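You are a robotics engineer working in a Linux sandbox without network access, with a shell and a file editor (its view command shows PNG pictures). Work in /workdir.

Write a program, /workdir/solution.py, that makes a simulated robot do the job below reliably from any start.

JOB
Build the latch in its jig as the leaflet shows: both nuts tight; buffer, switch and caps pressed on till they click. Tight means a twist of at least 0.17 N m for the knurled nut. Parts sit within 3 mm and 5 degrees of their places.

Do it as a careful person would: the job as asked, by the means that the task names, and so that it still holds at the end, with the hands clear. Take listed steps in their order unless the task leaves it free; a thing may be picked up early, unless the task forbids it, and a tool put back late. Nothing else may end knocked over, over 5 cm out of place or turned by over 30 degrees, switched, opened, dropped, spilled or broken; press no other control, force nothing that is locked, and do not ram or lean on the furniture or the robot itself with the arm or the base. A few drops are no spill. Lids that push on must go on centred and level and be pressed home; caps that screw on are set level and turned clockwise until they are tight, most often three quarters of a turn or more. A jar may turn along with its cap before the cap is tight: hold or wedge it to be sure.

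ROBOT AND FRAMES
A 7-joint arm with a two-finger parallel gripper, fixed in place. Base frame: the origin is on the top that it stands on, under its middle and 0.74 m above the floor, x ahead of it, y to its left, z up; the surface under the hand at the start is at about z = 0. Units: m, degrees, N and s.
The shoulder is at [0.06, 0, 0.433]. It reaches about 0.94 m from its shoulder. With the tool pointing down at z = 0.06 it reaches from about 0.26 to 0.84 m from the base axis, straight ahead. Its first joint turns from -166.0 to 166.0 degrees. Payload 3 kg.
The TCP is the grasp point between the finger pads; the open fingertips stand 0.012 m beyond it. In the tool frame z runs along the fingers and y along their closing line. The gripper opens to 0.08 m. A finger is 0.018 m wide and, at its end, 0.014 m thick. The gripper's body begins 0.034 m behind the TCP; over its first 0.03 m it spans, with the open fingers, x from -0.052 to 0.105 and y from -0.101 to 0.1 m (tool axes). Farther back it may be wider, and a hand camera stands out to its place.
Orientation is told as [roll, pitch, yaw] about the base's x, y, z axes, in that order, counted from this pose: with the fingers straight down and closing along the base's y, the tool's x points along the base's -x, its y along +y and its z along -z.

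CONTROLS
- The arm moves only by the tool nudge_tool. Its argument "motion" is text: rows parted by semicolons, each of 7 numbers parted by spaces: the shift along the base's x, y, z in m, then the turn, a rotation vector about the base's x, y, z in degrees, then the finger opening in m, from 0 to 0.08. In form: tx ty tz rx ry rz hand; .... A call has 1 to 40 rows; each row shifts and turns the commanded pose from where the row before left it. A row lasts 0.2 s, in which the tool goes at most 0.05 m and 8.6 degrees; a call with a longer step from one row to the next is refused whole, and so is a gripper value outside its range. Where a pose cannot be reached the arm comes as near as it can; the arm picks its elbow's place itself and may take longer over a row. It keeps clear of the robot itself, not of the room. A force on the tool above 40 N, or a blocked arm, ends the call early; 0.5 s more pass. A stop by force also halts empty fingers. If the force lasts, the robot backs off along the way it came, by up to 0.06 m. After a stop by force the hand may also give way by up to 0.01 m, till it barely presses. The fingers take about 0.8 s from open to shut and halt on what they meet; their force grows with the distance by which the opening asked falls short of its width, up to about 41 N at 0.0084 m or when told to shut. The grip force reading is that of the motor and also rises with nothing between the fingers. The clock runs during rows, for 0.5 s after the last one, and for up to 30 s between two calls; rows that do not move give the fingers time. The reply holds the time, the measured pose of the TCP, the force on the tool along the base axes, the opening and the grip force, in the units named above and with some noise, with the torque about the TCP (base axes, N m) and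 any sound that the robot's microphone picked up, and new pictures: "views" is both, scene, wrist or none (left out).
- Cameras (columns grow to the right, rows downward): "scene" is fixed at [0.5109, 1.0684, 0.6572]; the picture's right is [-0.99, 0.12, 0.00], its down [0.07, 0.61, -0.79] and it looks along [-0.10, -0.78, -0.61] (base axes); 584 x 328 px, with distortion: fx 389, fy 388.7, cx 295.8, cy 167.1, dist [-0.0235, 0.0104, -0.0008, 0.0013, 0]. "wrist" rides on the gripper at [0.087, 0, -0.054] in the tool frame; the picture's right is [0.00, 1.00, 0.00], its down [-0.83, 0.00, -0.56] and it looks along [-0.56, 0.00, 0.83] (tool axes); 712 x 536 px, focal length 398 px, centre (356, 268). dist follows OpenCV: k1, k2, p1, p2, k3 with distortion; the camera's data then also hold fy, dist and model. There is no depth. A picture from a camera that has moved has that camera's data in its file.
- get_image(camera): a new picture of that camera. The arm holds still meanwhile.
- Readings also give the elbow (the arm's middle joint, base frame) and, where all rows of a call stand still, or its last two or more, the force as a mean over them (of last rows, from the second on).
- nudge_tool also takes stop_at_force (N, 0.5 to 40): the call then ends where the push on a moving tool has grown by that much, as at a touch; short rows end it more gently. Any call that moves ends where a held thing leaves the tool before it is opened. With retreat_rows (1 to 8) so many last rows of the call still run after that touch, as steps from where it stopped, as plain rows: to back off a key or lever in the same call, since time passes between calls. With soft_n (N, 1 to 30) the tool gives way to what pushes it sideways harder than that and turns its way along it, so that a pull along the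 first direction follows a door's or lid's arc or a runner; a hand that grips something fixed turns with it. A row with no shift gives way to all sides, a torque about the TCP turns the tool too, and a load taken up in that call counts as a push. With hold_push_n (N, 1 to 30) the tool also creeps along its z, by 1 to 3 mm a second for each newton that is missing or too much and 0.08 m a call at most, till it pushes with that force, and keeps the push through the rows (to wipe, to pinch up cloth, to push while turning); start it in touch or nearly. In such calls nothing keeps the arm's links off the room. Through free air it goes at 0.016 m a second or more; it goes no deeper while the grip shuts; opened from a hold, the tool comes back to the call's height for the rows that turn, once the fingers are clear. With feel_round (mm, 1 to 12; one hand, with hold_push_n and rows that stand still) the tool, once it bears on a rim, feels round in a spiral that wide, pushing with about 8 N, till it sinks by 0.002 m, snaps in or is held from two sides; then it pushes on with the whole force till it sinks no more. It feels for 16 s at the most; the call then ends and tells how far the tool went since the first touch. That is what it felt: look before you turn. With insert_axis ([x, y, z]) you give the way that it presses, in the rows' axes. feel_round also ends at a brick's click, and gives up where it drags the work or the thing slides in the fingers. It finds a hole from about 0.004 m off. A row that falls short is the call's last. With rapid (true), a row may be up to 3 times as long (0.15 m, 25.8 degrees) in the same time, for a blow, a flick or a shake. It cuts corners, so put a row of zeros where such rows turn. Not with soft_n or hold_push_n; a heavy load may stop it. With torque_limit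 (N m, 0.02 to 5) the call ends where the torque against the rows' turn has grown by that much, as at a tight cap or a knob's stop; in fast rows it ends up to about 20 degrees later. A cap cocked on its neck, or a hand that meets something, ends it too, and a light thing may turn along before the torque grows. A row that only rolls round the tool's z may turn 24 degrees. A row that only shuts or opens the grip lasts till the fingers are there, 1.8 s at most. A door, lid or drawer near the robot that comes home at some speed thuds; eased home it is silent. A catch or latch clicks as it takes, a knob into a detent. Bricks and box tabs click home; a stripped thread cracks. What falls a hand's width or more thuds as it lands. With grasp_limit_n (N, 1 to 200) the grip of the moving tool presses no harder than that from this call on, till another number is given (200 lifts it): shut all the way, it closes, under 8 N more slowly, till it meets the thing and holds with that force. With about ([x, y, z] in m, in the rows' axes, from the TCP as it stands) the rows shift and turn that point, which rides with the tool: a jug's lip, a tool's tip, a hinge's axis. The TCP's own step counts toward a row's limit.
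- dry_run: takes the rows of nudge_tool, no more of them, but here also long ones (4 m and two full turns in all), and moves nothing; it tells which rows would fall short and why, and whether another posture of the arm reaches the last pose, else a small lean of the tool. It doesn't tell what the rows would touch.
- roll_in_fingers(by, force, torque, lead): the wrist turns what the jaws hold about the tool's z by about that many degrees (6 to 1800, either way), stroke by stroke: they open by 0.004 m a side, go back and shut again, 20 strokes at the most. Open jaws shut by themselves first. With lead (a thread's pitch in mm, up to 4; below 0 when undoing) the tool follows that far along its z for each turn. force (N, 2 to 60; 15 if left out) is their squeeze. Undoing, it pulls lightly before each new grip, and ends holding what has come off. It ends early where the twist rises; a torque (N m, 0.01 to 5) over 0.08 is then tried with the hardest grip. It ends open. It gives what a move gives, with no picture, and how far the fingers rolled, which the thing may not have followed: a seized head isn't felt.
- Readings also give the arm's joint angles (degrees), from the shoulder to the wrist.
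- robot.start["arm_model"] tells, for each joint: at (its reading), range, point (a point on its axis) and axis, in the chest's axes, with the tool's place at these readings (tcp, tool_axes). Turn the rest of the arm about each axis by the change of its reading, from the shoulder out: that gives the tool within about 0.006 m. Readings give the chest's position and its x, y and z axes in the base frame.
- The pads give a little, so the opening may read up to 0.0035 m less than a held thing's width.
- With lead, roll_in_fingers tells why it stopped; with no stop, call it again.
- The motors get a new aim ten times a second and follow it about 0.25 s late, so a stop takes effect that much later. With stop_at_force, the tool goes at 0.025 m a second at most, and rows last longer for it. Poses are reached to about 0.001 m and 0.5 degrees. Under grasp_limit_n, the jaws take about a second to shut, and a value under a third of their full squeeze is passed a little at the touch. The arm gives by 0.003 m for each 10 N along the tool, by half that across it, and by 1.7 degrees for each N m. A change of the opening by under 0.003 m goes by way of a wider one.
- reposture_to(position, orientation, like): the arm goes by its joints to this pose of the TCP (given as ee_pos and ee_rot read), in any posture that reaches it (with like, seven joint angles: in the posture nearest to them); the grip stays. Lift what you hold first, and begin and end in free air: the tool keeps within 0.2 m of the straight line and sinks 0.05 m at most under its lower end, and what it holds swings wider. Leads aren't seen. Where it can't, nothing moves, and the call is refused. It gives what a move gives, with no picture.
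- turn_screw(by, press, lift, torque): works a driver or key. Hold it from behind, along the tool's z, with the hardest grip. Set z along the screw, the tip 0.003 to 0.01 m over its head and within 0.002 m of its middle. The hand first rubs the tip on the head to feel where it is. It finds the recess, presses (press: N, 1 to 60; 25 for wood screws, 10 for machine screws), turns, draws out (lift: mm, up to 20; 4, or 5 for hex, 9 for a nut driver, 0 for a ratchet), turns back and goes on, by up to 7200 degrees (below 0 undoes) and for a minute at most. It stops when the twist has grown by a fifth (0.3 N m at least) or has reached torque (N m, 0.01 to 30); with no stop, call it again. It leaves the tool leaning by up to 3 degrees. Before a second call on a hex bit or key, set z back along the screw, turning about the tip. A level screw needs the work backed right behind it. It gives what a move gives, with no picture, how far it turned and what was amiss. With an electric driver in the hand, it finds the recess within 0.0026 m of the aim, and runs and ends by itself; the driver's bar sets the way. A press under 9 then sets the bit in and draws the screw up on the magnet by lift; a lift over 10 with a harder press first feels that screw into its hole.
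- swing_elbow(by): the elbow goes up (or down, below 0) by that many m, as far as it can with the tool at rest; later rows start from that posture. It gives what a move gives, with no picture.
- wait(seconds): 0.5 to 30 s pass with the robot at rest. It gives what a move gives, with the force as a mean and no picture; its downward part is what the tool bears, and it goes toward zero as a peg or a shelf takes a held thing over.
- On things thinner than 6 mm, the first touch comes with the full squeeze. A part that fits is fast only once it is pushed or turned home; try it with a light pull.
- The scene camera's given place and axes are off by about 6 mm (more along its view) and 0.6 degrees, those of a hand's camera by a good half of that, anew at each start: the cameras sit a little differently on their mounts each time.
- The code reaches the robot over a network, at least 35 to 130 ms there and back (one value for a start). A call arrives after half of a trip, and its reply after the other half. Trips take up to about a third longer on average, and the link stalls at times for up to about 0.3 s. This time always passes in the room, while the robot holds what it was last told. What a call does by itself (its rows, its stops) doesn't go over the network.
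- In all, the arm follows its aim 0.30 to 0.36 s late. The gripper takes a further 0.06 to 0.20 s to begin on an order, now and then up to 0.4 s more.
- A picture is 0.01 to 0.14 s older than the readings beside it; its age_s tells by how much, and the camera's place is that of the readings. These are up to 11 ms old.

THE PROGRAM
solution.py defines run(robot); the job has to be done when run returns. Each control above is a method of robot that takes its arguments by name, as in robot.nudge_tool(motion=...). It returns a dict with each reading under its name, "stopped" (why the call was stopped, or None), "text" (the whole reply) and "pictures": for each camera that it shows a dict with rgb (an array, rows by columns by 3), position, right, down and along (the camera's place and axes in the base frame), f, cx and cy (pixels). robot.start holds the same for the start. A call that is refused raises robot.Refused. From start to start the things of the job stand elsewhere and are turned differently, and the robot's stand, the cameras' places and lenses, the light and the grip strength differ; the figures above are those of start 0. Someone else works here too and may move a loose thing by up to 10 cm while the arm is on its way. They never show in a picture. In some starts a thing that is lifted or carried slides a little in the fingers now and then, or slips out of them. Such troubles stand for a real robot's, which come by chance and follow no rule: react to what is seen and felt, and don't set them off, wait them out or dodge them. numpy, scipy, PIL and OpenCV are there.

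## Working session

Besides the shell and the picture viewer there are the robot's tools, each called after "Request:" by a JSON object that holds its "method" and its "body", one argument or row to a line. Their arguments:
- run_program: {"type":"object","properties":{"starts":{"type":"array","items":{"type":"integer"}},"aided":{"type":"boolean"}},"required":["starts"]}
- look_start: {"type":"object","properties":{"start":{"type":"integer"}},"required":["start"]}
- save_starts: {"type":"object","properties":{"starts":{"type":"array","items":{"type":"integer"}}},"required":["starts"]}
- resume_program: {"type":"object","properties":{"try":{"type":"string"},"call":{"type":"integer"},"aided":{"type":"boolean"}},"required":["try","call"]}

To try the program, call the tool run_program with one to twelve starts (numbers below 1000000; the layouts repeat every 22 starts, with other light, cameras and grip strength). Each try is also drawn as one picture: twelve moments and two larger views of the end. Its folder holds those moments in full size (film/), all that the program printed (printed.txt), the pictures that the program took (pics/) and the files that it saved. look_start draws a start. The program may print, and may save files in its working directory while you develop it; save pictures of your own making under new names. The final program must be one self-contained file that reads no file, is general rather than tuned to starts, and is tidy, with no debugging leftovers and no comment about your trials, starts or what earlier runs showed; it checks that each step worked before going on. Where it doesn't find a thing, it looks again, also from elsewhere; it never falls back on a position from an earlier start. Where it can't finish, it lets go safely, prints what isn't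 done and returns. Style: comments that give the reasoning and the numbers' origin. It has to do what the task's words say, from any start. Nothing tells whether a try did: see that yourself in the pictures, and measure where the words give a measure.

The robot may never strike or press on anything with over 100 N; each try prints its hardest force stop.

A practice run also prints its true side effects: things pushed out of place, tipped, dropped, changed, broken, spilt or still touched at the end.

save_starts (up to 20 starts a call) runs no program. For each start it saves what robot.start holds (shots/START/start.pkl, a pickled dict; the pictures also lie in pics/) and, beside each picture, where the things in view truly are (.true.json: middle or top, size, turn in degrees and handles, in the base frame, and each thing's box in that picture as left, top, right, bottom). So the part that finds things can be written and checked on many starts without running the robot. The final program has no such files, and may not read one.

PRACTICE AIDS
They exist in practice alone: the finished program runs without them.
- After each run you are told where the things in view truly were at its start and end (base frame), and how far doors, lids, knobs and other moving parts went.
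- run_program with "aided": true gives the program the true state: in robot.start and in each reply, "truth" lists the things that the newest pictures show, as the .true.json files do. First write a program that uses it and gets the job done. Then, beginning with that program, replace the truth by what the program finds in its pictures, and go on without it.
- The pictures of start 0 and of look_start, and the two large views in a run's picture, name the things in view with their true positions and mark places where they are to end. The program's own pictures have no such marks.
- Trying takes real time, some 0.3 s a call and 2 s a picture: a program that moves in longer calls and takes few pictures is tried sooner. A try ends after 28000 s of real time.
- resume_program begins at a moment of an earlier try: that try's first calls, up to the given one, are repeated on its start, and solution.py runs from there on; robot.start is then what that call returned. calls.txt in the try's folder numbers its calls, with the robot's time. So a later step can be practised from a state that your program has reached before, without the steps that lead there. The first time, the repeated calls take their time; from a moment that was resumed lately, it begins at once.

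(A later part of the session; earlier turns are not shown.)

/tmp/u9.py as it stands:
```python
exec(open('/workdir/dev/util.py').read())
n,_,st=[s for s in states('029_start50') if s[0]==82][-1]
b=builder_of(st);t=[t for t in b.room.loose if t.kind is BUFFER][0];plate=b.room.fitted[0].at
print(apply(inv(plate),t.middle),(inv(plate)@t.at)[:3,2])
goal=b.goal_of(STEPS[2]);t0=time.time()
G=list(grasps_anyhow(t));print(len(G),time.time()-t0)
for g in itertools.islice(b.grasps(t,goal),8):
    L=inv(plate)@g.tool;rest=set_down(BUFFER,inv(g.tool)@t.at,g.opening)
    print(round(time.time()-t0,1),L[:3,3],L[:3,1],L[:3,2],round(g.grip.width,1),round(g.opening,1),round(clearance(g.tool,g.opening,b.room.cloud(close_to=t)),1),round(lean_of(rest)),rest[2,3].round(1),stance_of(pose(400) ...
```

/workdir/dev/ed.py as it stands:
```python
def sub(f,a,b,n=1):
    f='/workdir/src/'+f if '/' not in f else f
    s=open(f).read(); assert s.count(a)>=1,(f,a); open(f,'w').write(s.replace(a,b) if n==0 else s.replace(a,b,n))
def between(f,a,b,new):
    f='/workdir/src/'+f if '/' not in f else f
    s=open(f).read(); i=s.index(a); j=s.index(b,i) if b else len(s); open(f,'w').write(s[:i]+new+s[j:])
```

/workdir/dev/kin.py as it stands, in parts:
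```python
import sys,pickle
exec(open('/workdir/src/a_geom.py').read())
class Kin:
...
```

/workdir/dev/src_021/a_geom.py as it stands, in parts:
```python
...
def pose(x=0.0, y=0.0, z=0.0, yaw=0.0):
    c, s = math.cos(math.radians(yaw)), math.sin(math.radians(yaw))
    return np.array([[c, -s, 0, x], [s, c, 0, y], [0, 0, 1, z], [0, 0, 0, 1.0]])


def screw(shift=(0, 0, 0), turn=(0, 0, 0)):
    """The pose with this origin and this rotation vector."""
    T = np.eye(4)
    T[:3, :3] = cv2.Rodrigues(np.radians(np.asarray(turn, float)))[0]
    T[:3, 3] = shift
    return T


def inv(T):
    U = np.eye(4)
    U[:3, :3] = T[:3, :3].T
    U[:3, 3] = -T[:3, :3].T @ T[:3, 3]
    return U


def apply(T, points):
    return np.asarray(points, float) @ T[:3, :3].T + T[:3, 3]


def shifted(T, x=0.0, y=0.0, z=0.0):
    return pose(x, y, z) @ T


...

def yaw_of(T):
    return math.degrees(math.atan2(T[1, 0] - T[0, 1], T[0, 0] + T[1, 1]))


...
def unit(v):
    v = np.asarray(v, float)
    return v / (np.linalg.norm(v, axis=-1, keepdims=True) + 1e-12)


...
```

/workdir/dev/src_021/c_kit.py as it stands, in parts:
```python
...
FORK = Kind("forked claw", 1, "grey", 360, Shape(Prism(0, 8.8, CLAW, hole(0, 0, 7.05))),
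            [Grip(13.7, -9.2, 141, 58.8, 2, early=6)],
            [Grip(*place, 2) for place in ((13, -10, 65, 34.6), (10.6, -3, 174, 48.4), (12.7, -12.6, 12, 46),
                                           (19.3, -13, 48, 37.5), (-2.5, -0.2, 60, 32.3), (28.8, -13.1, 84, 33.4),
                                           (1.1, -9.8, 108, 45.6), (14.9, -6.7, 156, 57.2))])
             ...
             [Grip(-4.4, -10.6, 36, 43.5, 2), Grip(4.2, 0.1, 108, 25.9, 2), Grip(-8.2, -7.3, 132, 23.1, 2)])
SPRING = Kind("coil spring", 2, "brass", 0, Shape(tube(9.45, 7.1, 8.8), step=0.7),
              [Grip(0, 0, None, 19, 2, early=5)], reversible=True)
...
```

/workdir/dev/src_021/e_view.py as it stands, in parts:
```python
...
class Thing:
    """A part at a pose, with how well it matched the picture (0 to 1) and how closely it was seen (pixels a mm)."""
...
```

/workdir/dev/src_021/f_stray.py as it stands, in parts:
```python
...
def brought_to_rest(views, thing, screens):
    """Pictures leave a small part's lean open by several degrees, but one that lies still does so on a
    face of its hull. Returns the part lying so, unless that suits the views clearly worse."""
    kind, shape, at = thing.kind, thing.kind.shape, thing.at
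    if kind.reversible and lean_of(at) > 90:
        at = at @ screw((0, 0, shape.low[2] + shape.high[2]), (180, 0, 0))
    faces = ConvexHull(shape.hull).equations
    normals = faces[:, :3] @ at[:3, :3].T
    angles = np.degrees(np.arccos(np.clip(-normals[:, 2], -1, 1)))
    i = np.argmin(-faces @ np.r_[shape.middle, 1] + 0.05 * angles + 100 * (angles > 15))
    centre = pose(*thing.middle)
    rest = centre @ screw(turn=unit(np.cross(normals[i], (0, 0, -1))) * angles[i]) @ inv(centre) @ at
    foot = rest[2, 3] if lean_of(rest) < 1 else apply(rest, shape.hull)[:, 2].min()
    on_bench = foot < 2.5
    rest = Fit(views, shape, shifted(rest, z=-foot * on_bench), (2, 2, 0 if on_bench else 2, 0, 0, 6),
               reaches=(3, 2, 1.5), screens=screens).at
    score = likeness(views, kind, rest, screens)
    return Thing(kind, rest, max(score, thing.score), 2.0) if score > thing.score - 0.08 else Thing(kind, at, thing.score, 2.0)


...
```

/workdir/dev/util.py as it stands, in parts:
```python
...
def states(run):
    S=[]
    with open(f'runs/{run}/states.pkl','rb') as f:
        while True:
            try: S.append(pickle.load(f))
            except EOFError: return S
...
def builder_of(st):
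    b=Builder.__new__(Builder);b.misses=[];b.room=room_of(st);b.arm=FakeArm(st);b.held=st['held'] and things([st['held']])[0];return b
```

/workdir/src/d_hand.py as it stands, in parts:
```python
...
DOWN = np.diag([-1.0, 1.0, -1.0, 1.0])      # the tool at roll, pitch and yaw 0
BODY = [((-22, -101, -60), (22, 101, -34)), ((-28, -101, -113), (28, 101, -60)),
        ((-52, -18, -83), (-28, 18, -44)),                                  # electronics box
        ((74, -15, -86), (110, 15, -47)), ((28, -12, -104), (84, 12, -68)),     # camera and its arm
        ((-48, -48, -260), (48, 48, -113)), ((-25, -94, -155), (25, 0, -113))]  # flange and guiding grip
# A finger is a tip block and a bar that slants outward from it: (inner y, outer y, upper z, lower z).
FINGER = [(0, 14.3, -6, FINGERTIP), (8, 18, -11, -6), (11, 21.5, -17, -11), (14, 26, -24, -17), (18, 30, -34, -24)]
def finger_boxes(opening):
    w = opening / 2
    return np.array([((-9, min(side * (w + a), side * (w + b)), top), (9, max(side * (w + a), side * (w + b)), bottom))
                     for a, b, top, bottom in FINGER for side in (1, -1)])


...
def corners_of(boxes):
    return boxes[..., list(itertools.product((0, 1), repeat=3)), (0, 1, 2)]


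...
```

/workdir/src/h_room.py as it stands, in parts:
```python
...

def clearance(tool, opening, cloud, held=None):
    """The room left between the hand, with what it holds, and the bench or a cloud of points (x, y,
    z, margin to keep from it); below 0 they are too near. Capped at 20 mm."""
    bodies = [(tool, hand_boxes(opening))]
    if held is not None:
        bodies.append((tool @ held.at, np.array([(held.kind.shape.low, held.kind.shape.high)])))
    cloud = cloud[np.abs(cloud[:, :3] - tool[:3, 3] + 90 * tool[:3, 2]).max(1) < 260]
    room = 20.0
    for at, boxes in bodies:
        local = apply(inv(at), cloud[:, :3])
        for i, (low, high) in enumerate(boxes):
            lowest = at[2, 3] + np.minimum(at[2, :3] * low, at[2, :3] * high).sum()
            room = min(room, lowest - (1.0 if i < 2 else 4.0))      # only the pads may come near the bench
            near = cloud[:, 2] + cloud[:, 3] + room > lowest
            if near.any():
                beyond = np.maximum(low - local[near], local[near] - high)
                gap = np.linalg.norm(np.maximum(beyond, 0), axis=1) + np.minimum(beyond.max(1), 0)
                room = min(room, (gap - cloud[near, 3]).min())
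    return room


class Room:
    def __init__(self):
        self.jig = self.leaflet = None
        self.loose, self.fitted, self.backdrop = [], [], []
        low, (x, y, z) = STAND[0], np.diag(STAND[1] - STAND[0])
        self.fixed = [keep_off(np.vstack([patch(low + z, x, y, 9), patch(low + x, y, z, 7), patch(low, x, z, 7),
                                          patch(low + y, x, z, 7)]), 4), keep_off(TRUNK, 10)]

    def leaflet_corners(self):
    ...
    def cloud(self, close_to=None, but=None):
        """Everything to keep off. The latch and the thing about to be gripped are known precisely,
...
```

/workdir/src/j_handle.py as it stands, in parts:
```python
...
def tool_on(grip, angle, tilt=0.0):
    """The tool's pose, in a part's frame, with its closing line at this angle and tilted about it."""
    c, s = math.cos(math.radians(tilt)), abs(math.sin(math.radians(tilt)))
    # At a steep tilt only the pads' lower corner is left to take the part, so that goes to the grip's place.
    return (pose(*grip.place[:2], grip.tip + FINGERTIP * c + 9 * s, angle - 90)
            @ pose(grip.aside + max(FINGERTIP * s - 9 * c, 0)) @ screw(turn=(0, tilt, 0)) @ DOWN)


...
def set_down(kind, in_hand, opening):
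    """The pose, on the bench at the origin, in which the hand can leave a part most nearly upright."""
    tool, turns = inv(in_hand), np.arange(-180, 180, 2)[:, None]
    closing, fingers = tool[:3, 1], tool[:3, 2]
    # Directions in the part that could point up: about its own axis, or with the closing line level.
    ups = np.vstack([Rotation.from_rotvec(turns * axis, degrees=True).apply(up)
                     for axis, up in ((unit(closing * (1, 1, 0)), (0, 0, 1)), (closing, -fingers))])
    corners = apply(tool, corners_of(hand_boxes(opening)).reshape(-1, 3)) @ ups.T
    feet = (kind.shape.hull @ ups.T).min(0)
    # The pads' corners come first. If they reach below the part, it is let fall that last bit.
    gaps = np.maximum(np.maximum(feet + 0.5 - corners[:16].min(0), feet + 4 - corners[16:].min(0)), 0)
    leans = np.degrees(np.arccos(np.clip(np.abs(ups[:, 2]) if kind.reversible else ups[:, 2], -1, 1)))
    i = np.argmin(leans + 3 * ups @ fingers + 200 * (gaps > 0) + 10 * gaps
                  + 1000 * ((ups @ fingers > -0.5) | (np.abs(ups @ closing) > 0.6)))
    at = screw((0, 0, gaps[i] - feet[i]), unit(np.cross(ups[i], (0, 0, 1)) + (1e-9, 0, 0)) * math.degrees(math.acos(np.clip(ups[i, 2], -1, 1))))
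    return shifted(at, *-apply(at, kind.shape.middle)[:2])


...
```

```bash
cd /workdir && export OMP_NUM_THREADS=1 && cp src/h_room.py /tmp/h_old.py && cat > /tmp/e4.py <<'E'
exec(open('/workdir/dev/ed.py').read())
between('h_room.py','    bodies = [(tool, hand_boxes','class Room','''    bodies = [(tool, finger_boxes(opening)), (tool, BODY)]
    if held is not None:
        bodies.append((tool @ held.at, np.array([(held.kind.shape.low, held.kind.shape.high)])))
    room = 20.0
    for at, boxes in bodies:
        corners = apply(at, corners_of(boxes))
        # Only the pads, and what they hold, may come near the bench.
        room = min(room, (corners[..., 2].min(1) - np.where((np.arange(len(boxes)) < 2) & (boxes is not BODY), 1, 4)).min())
        near = cloud
        for axis in (2, 0, 1):
            reach = near[:, 3] + max(room, 0)
            near = near[(near[:, axis] + reach > corners[..., axis].min()) & (near[:, axis] - reach < corners[..., axis].max())]
        local = apply(inv(at), near[:, :3])
        beyond = np.maximum(boxes[:, :1] - local, local - boxes[:, 1:])
        gaps = np.linalg.norm(np.maximum(beyond, 0), axis=2) + np.minimum(beyond.max(2), 0)
        room = (gaps - near[:, 3]).min(initial=room)
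    return room


''')
sub('d_hand.py','''BODY = [((-22, -101, -60), (22, 101, -34)), ((-28, -101, -113), (28, 101, -60)),
        ((-52, -18, -83), (-28, 18, -44)),                                  # electronics box
        ((74, -15, -86), (110, 15, -47)), ((28, -12, -104), (84, 12, -68)),     # camera and its arm
        ((-48, -48, -260), (48, 48, -113)), ((-25, -94, -155), (25, 0, -113))]  # flange and guiding grip
''','''BODY = np.array([((-22, -101, -60), (22, 101, -34)), ((-28, -101, -113), (28, 101, -60)),
                 ((-52, -18, -83), (-28, 18, -44)),                                         # electronics box
                 ((74, -15, -86), (110, 15, -47)), ((28, -12, -104), (84, 12, -68)),        # camera and its arm
                 ((-48, -48, -260), (48, 48, -113)), ((-25, -94, -155), (25, 0, -113))])    # flange and guiding grip
''')
between('j_handle.py','    i = np.argmin(leans + 3','    at = screw((0, 0, gaps','''    # Left leaning by 45 to 110 degrees, it ends up on its side in any case.
    costs = np.where(leans < 45, leans, np.maximum(leans - 50, 60)) + 3 * ups @ fingers + 200 * (gaps > 0) + 10 * gaps
    i = np.argmin(costs + 1000 * ((ups @ fingers > -0.5) | (np.abs(ups @ closing) > 0.2)))
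''')
sub('j_handle.py','''    at = screw((0, 0, gaps[i] - feet[i]), unit(np.cross(ups[i], (0, 0, 1)) + (1e-9, 0, 0)) * math.degrees(math.acos(np.clip(ups[i, 2], -1, 1))))
''','''    at = shifted(turn_onto(ups[i], (0, 0, 1)), z=gaps[i] - feet[i])
''')
sub('a_geom.py','def yaw_of(T):','''def turn_onto(a, b):
    """The least turn that takes the unit vector a onto b."""
    return screw(turn=unit(np.cross(a, b) + 1e-9) * math.degrees(math.acos(np.clip(np.dot(a, b), -1, 1))))


def yaw_of(T):''')
sub('f_stray.py','screw(turn=unit(np.cross(normals[i], (0, 0, -1))) * angles[i])','turn_onto(normals[i], (0, 0, -1))')
sub('a_geom.py','unit(np.cross(a, b) + 1e-9)','unit(np.cross(a, b) + (1e-9, 0, 0))')
E
python3 /tmp/e4.py && python3 /tmp/u9.py && cat > /tmp/u10.py <<'E'
exec(open('/workdir/dev/util.py').read())
new=clearance
s=open('/tmp/h_old.py').read();exec(s[s.index('def clearance'):s.index('class Room')]);old=clearance
n,_,st=[s for s in states('029_start44') if s[1]=='coil spring'][-1]
b=builder_of(st);cloud=b.room.cloud();print(len(cloud));rng=np.random.default_rng(0)
T=[b.room.jig@pose(*rng.normal(0,100,2),rng.uniform(10,90),rng.uniform(0,360))@screw(turn=rng.normal(0,15,3))@DOWN for _ in range(300)]
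h=Thing(FORK,inv(tool_on(FORK.grips[0],141)))
for held in (None,h):
    t0=time.time();a=np.array([old(t,20,cloud,held) for t in T]);t1=time.time();c=np.array([new(t,20,cloud,held) for t in T]);t2=time.time()
    print(np.abs(a-c).max(),np.abs(a-c)[a>-2].max(),(t1-t0)/.3,(t2-t1)/.3)
E
python3 /tmp/u10.py
```

```text
[ 2.91  3.47 10.88] [ 0.47 -0.88 -0.  ]
3240 0.9837081432342529
63.4 [ 2.45  3.69 23.33] [ 0.9  -0.43 -0.  ] [ 0.  0. -1.] 19.2 27.2 0.4 90 6.8 [ 19.27 115.22   0.    -0.  ]
64.8 [-0.12 -0.19 17.83] [ 0.82 -0.58 -0.  ] [ 0.  0. -1.] 18.8 26.8 0.2 90 6.8 [ 13.77 104.47   0.    -0.  ]
64.8 [ 2.63  3.67 23.33] [ 0.82 -0.58 -0.  ] [ 0.  0. -1.] 18.7 22.7 0.2 90 6.8 [ 19.27 105.24   0.    -0.  ]
66.4 [ 1.26  1.74 23.33] [ 0.82 -0.58 -0.  ] [ 0.  0. -1.] 18.7 26.7 0.2 90 6.8 [ 19.27 104.85   0.    -0.  ]
67.3 [-0.14 -0.18 20.83] [ 0.82 -0.58 -0.  ] [ 0.  0. -1.] 18.8 26.8 0.3 90 6.8 [ 16.77 104.47   0.    -0.  ]
68.0 [ 1.01  1.54 23.47] [ 0.82 -0.58 -0.  ] [ 0.12  0.17 -0.98] 18.7 26.7 0.5 85 6.9 [ 20.48 115.49   0.    -0.  ]
68.8 [-0.11 -0.2  23.33] [ 0.82 -0.58 -0.  ] [ 0.  0. -1.] 18.7 26.7 0.9 90 6.8 [ 19.27 104.47   0.    -0.  ]
69.5 [ 0.84  1.19 19.3 ] [ 0.82 -0.58 -0.  ] [-0.12 -0.17 -0.98] 18.8 26.8 0.3 95 8.1 [14.98 93.18  0.   -0.  ]
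20705
1.4210854715202004e-14 7.105427357601002e-15 10.551326274871826 2.7846376101175947
1.4210854715202004e-14 7.105427357601002e-15 10.682717959086101 3.8098581631978354
```

```bash
cd /workdir && export OMP_NUM_THREADS=1 && python3 -m cProfile -s tottime /tmp/u9.py | sed -n '11,32p' | cut -c1-150
```

```text
         6209349 function calls (6194650 primitive calls) in 55.584 seconds

   Ordered by: internal time

   ncalls  tottime  percall  cumtime  percall filename:lineno(function)
   380968   25.448    0.000   25.448    0.000 {method 'reduce' of 'numpy.ufunc' objects}
     7881   16.188    0.002   45.105    0.006 h_room.py:23(clearance)
    57685    1.593    0.000    8.898    0.000 _linalg.py:2623(norm)
    51243    1.098    0.000    1.161    0.000 a_geom.py:34(apply)
     3968    0.876    0.000    2.315    0.001 j_handle.py:94(set_down)
    18872    0.778    0.000    2.545    0.000 a_geom.py:42(turn_between)
     6482    0.768    0.000    2.009    0.000 j_handle.py:71(grasps_anyhow)
    18872    0.526    0.000    1.077    0.000 numeric.py:2373(isclose)
    19730    0.524    0.000    0.524    0.000 d_hand.py:28(corners_of)
   125025    0.423    0.000    0.423    0.000 {built-in method numpy.array}
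    30557    0.410    0.000    0.641    0.000 a_geom.py:27(inv)
    18872    0.304    0.000    3.181    0.000 g_arm.py:16(stance_of)
    11269    0.285    0.000    0.922    0.000 numeric.py:1556(cross)
    54637    0.261    0.000    0.356    0.000 _twodim_base_impl.py:176(eye)
    37800    0.256    0.000    0.617    0.000 j_handle.py:85(<genexpr>)
    67911    0.222    0.000    0.340    0.000 numeric.py:1420(normalize_axis_tuple)
    11849    0.212    0.000    0.426    0.000 d_hand.py:18(finger_boxes)
```

```bash
cd /workdir; ls; ls src dev; wc -l src/*.py; cat build.sh
```

```text
__pycache__
build.sh
dev
pics
runs
shots
solution.py
src
start0
dev:
ba.py
ba2.py
ba3.py
base.py
cal0.npy
cal0b.npy
cal0c.npy
drops020.pkl
ed.py
ex.py
jigs.pkl
kin.py
load.py
main_data.py
main_mech.py
main_survey.py
meas.py
mk_state.py
rec.py
shapefit.py
src_019
src_020
src_021
state.py
t_bias.py
t_find.py
t_jig.py
util.py
x1.py
x2.py
x3.py
x_over.py
x_pop.py

src:
a_geom.py
b_shape.py
c_kit.py
d_hand.py
e_view.py
f_find.py
f_stray.py
g_arm.py
h_room.py
i_look.py
j_handle.py
k_build.py
l_run.py
    83 src/a_geom.py
   149 src/b_shape.py
   125 src/c_kit.py
    37 src/d_hand.py
   239 src/e_view.py
   155 src/f_find.py
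   169 src/f_stray.py
   179 src/g_arm.py
   146 src/h_room.py
   185 src/i_look.py
   387 src/j_handle.py
   269 src/k_build.py
     9 src/l_run.py
  2132 total
#!/bin/bash
# build.sh [dev files...]
cd /workdir
python3 - "$@" <<'PY'
import glob,sys
parts=[open(f).read().strip('\n') for f in sorted(glob.glob('src/*.py'))+sys.argv[1:]]
open('solution.py','w').write('\n\n\n'.join(parts)+'\n')
PY
python3 -m py_compile solution.py && wc -l solution.py
```

```bash
cd /workdir; cat src/k_build.py src/l_run.py
```

```text
# ---------------------------------------------------------------------------------------------
# Building the latch
# ---------------------------------------------------------------------------------------------

# Twists in N m. The job asks for 0.17, and the mean of three readings is good to about 0.012. With
# the weakest grip the pads slip on the knurl a little over TIGHT_ENOUGH.
TIGHT, TIGHT_ENOUGH = 0.27, 0.21
THREAD = 6.0        # a nut that is only set on its stud rests this far above its seat (by touch)


class Step:
    def __init__(self, kind, place, level, pin_top, press=False):
        self.kind, self.place, self.press = kind, place, press
        self.level = level                  # of the part's foot, over the jig's deck
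        self.entry = pin_top - level        # how far above its seat it meets what it goes onto


# The leaflet's steps. The levels add up the parts below: plate 3, flange 2, claw 9, sleeve 20, cover 3, lever 3.
STEPS = [Step(BACK, (0, 0), 0, 9),
         Step(SWITCH, np.mean(SWITCH_PINS, 0), 3, 11, press=True), Step(BUFFER, BUFFER_PIN, 3, 11, press=True),
         Step(BUSH, PIVOTS[0], 3, 34.3), Step(BUSH, PIVOTS[1], 3, 37.3),
         Step(FORK, PIVOTS[0], 5, 22.5), Step(CATCH, PIVOTS[1], 5, 22.5),
         *[Step(SPRING, p, 14, 22.5) for p in PIVOTS], *[Step(SLEEVE, p, 3, 37.3) for p in STUDS],
         Step(COVER, (0, 0), 23, 37.3), *[Step(NUT, p, 26 + THREAD, 37.3) for p in STUDS],
         Step(RELEASE, PIVOTS[1], 26, 37.3),
         Step(CAP, PIVOTS[0], 26, 34.3, press=True), Step(CAP, PIVOTS[1], 29, 37.3, press=True)]


class Builder(Handler):
    def __init__(self, robot):
        super().__init__(robot)
        self.done = 0               # how many of the steps
        self.unfastened = []        # names of parts that seem to have come off their catches for good

    def goal_of(self, step):
        """Where a part is to be let go."""
        fitted = self.room.fitted
        plate = fitted[0].at if fitted else shifted(self.room.jig, z=DECK)
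        goal = plate @ pose(*step.place, step.level)
        if step.kind is RELEASE:
            pawl = next(thing for thing in fitted if thing.kind is CATCH)
            goal = pose(*goal[:3, 3], yaw_of(pawl.at))
        return goal

    def track_plate(self, view):
        """The back plate has 0.8 mm of play on its dowels and shifts as parts are pushed on."""
        if self.room.fitted:
            plate = self.room.fitted[0]
            screens = self.room.latch(but=plate) + [(self.held.kind.shape, view.tool @ self.held.at)]
            fit = Fit([view], BACK.shape, plate.at, (0.5, 0.5, 0, 0, 0, 0.5), reaches=(4, 3, 2, 2), screens=screens)
            log('  plate', (inv(self.room.jig) @ fit.at)[:2, 3], round(yaw_of(inv(self.room.jig) @ fit.at), 2), round(fit.support, 2), fit.count)
            if fit.support > 0.5 and fit.count > 60:
                move = fit.at @ inv(plate.at)
                for thing in self.room.fitted:
                    thing.at = move @ thing.at

    def height_over(self, goal):
        return (self.arm.tool @ self.held.at - goal)[2, 3]

    def seat(self, step):
        """Lowers the held part onto its pins. Returns its goal, as last measured."""
        arm, grip, goal = self.arm, self.grasp.grip, self.goal_of(step)
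        clear = self.room.clear_height() - goal[2, 3]
        for _, tool, early in self.deliveries(step.kind, self.held.at, grip, goal, self.room.cloud(), arm.tool)[:8]:
            if self.travel(shifted(tool, z=clear), then=[tool]):
                break
        else:
            raise Trouble(f"the {step.kind.name} cannot be brought to its place")
        turned, view = inv(goal) @ tool @ self.held.at, self.check_grip()
        if view is None:
            raise Trouble(f"the {step.kind.name} does not sit in the fingers as it should")
        self.track_plate(view)
        goal = self.goal_of(step)
        tool = goal @ turned @ inv(self.held.at)
        log('over', stance_of(tool), 'early', early, 'room', round(clearance(shifted(tool, z=early), grip.width, self.room.cloud()), 1), arm.reply['joint angles'])
        arm.clicked = False
        arm.lower(shifted(tool, z=step.entry + 4), 3, TOUCH)
        arm.lower(shifted(tool, z=early or -3), 1, TOUCH)
        log('seat', 'err', (arm.tool - tool)[:3, 3], turn_between(tool, arm.tool), arm.reply['force'], 'height', round(self.height_over(goal), 1))
        checkpoint(self, 'seat ' + step.kind.name)
        allowed = 4 if step.press else early + 1.5
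        if self.height_over(goal) > allowed:
            self.check_grip(self.room.latch())
        if self.height_over(goal) > allowed:
            arm.follow([arm.aim] * 3, hold_push_n=15 if step.press else 8, feel_round=3, insert_axis=[0, 0, -1])
            log('felt', 'err (tool axes)', (inv(tool) @ arm.tool)[:3, 3], 'height', round(self.height_over(goal), 1))
            if self.height_over(goal) > allowed + 2.5:
                raise Trouble(f"the {step.kind.name} did not go on")
            if step.kind.period and not step.press:
                # The hand is left to one side, and each millimetre of that turns the pawl by 3 degrees.
                arm.follow([shifted(tool, z=max(self.height_over(goal), 0))] * 3, stop_at_force=2 * TOUCH)
                log('centred', (inv(tool) @ arm.tool)[:3, 3], arm.reply['force'])
        return goal

    def press(self):
        """Pushes ever harder until there is a click. Returns whether there was one."""
        arm = self.arm
        for force in (8, 12, 16, 22, 28):
            if arm.clicked:
                break
            arm.follow([arm.aim] * 6, hold_push_n=force)
            log('press', force, arm.tool[2, 3], arm.reply['force'], arm.clicked)
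        # The arm gives by 0.3 mm a newton; it would jump forward by that much when the fingers open.
        arm.rise(max(0.3 * arm.reply["force"][2] - 0.5, 0))
        return arm.clicked

    def press_again(self, thing):
        """Presses on a fitted part with the shut fingertips. Returns whether it clicked."""
        arm, cloud = self.arm, self.room.cloud(but=thing)
        tools = [thing.at @ pose(x, y, thing.kind.shape.high[2] + FINGERTIP, yaw) @ DOWN
                 for x, y in itertools.product((0, -3, 3), repeat=2) for yaw in range(0, 360, 15)]
        tool = max(filter(within_reach, tools), key=lambda tool: clearance(tool, 0, cloud), default=None)
        arm.clicked = False
        if tool is not None and clearance(tool, 0, cloud) > -0.5 and self.travel(shifted(tool, z=LIFT), 0, look=False):
            arm.lower(shifted(tool, z=-3), 1, TOUCH)
            self.press()
            arm.rise(LIFT)
        log('pressed again', thing.kind.name, arm.clicked)
        return arm.clicked

    def mend(self, _):
        """A pop means that a part has come off its catch; most likely the one nearest to the hand."""
        if self.arm.popped is not None:
            pressed = [thing for thing, step in zip(self.room.fitted, STEPS) if step.press]
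            pressed.sort(key=lambda thing: np.linalg.norm(thing.middle - self.arm.popped))
            if pressed and not any(self.press_again(thing) for thing in pressed):
                self.unfastened.append(pressed[0].kind.name)
            self.arm.popped = None

    def put_in(self, step):
        """Puts the held part in its place. Returns it as it is then seen there, or None if it is not."""
        kind, latch = step.kind, self.room.latch
        goal = self.seat(step)
        if step.press and not self.press():
            raise Trouble(f"the {kind.name} did not click")
        at = self.arm.tool @ self.held.at
        self.let_go(self.arm.width + 4, self.room.clear_height() - goal[2, 3] + 15, look=True)
        # The camera looks aslant, so a part that has stuck on its way down shows as one that is off its pin.
        view = self.look()
        at = Fit([view], kind.shape, pose(*at[:2, 3], goal[2, 3], yaw_of(at)), (1, 1, 0, 0, 0, 3 if kind.period else 0),
                 reaches=(4, 3, 2, 2), screens=latch()).at
        thing = Thing(kind, at, likeness([view, view], kind, at, latch()))
        log('placed', kind.name, (inv(goal) @ at)[:2, 3], round(yaw_of(inv(goal) @ at), 2), 'like', round(thing.score, 2), self.arm.reply['time'])
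        if step.press or thing.score > BARELY_LIKE and thing.sits_at(goal):
            return thing
        self.doubt = thing.middle
        return None

    def fit(self, step):
        """Gets a part into its place, by way of as many handlings as it takes to stand it up and to get at it."""
        for _ in range(12):
            goal = self.goal_of(step)
            thing = self.locate(step.kind, goal)
            if thing.sits_at(goal) and not step.press:
                self.room.loose.remove(thing)
            else:
                thing = self.fetch(thing, goal) and self.put_in(step)
            if thing:
                self.room.fitted.append(thing)
                checkpoint(self, step.kind.name)
                return
        raise Hopeless(f"the {step.kind.name} could not be put in its place")

    def free_spins(self, tool, opening):
        """The longest range through which the hand can turn at this pose."""
        place, cloud = stance_of(tool)[:3], self.room.cloud()
        tools = {spin: tool_at(np.r_[place, spin, 0, 0]) for spin in range(-90, 181, 10)}
        runs = itertools.groupby(tools, lambda spin: within_reach(tools[spin]) and clearance(tools[spin], opening, cloud) > 0)
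        spins = max((list(run) for free, run in runs if free), key=len, default=[])
        if len(spins) < 6:
            raise Trouble("there is no room to turn the nut")
        return spins[0], spins[-1]

    def nut_height(self, goal, expected):
        """How far above its seat the nut between the open fingers stands."""
        view, heights = self.look(), np.arange(-2, THREAD + 3, 0.1)
        scores = view.edge_scores(NUT.shape, shifted(goal, z=expected), np.array([shifted(goal, z=z) for z in heights]))
        return heights[np.argmax(scores - 0.005 * np.abs(heights - expected))]

    def tighten(self, room):
        """Turns on in small steps with the full grip, by at most `room` degrees. Returns the greatest
        twist, which comes and goes every 30 degrees once the pads ride over the knurl."""
        arm, twists, greatest = self.arm, [0.0, 0.0], 0.0
        arm.set_fingers(0)
        for _ in range(int(min(room, 90) / 2)):
            arm.roll(2)
            twists.append(arm.twist)
            greatest = max(greatest, np.mean(twists[-3:]))
            if greatest > TIGHT:
                break
        log('   twists', round(greatest, 3), arm.reply['grasp_force'], [int(round(100 * t)) for t in twists[2:]])
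        return greatest

    def screw_down(self, step):
        """Runs the nut down in strokes with a light grip, whose pads slip before the thread can come
        to harm, measures its height after each, and tightens it once it has met the cover."""
        arm, grip, nut, goal = self.arm, NUT.grips[0], self.room.fitted[-1], shifted(self.goal_of(step), z=-THREAD)
        loose, light = grip.width + 4, grip.width - 4         # 4 mm short of the width is about half the full grip
        home, height = goal @ tool_on(grip, 0), (nut.at - goal)[2, 3]
        low, high = self.free_spins(home, loose)
        if not self.travel(tool_at(np.r_[stance_of(shifted(home, z=25))[:3], high, 0, 0]), loose, look=False):
            raise Trouble("the nut cannot be reached")
        resists = False
        for _ in range(25):
            arm.lower(tool_at(np.r_[stance_of(shifted(home, z=height))[:3], stance_of(arm.aim)[3], 0, 0]), 3, TOUCH)
            arm.roll(stance_of(arm.aim)[3] - high, look=True)
            height = self.nut_height(goal, height)
            nut.at = shifted(goal, z=max(height, 0))
            log('stroke', 'height', round(height, 2), 'off', (arm.tool - home)[:3, 3], arm.reply['time'], arm.reply['joint angles'])
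            checkpoint(self, 'stroke')
            arm.follow(line(arm.aim, shifted(arm.aim, z=home[2, 3] + max(height, 0) - arm.tool[2, 3]), 5))
            if resists and height < 0.8:
                if self.tighten(high - low) > TIGHT_ENOUGH:
                    self.let_go(loose, 25)
                    return
            else:
                arm.set_fingers(light)
                # The hand presses lightly until the thread has surely caught.
                arm.rise(-0.8 if height > THREAD - 1 else -0.3)
                resists = bool(arm.roll(stance_of(arm.aim)[3] - low, 22 if height > 1.6 else 8, torque_limit=0.08)) or height < 0.1
                log('  turned', resists, round(stance_of(arm.tool)[3]), arm.reply['force'], arm.reply['wrist_torque'], round(arm.width, 1), arm.reply['grasp_force'])
            arm.set_fingers(loose)
        raise Trouble("the nut did not get tight")

    def recover(self, goal=None):
        """Gets the hand clear and empty after something has gone wrong."""
        arm, room = self.arm, self.room
        arm.set_fingers(arm.opening)        # gives them time to shut, if they have lost the part
        if self.held and arm.width < 0.5 * self.grasp.grip.width:
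            self.held, self.doubt = None, arm.tool[:3, 3]
        if not self.held:
            arm.set_fingers(max(arm.opening, arm.width + 4))
        if room.jig is not None and room.over_jig(arm.tool[:3, 3]):
            arm.rise(max(0.0, room.clear_height() + 25 - arm.tool[2, 3]), 4)
        if self.held:
            self.set_aside(goal)

    def insist(self, action, step, attempts):
        for attempt in range(attempts):
            try:
                if attempt:
                    self.recover(self.goal_of(step))
                return action(step)
            except Trouble as trouble:
                log('TROUBLE', trouble, self.arm.tool[:3, 3], self.arm.width)
                checkpoint(self, 'trouble')
                if attempt == attempts - 1 or isinstance(trouble, Hopeless):
                    raise

    def build(self):
        for step in STEPS[self.done:]:
            self.insist(self.fit, step, 8)
            if step.kind is NUT:
                self.insist(self.screw_down, step, 3)
            self.insist(self.mend, step, 2)
            self.done += 1

    def withdraw(self):
        """Leaves the hand empty and well above the work."""
        arm = self.arm
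        try:
            self.recover()
        except Trouble:
            # With no better place for it, a part is set down on whatever is under it.
            if self.held:
                arm.lower(shifted(arm.aim, z=-apply(arm.tool, self.held.corners)[:, 2].min()), 1, TOUCH)
                self.let_go(arm.width + 4, LIFT)
        if arm.tool[2, 3] < 150:
            self.travel(shifted(arm.aim, z=150 - arm.aim[2, 3]), look=False)
def run(robot):
    builder = Builder(robot)
    for stage in (lambda: (builder.survey(), builder.build()), builder.withdraw):
        try:
            stage()
        except Trouble as trouble:
            print(f"Stopped: {trouble}.")
    left = [step.kind.name for step in STEPS[builder.done:]]
    print(f"Not done: {', '.join(left)}." if left else "The latch is built, with both nuts tight and all four clicks heard.")
```

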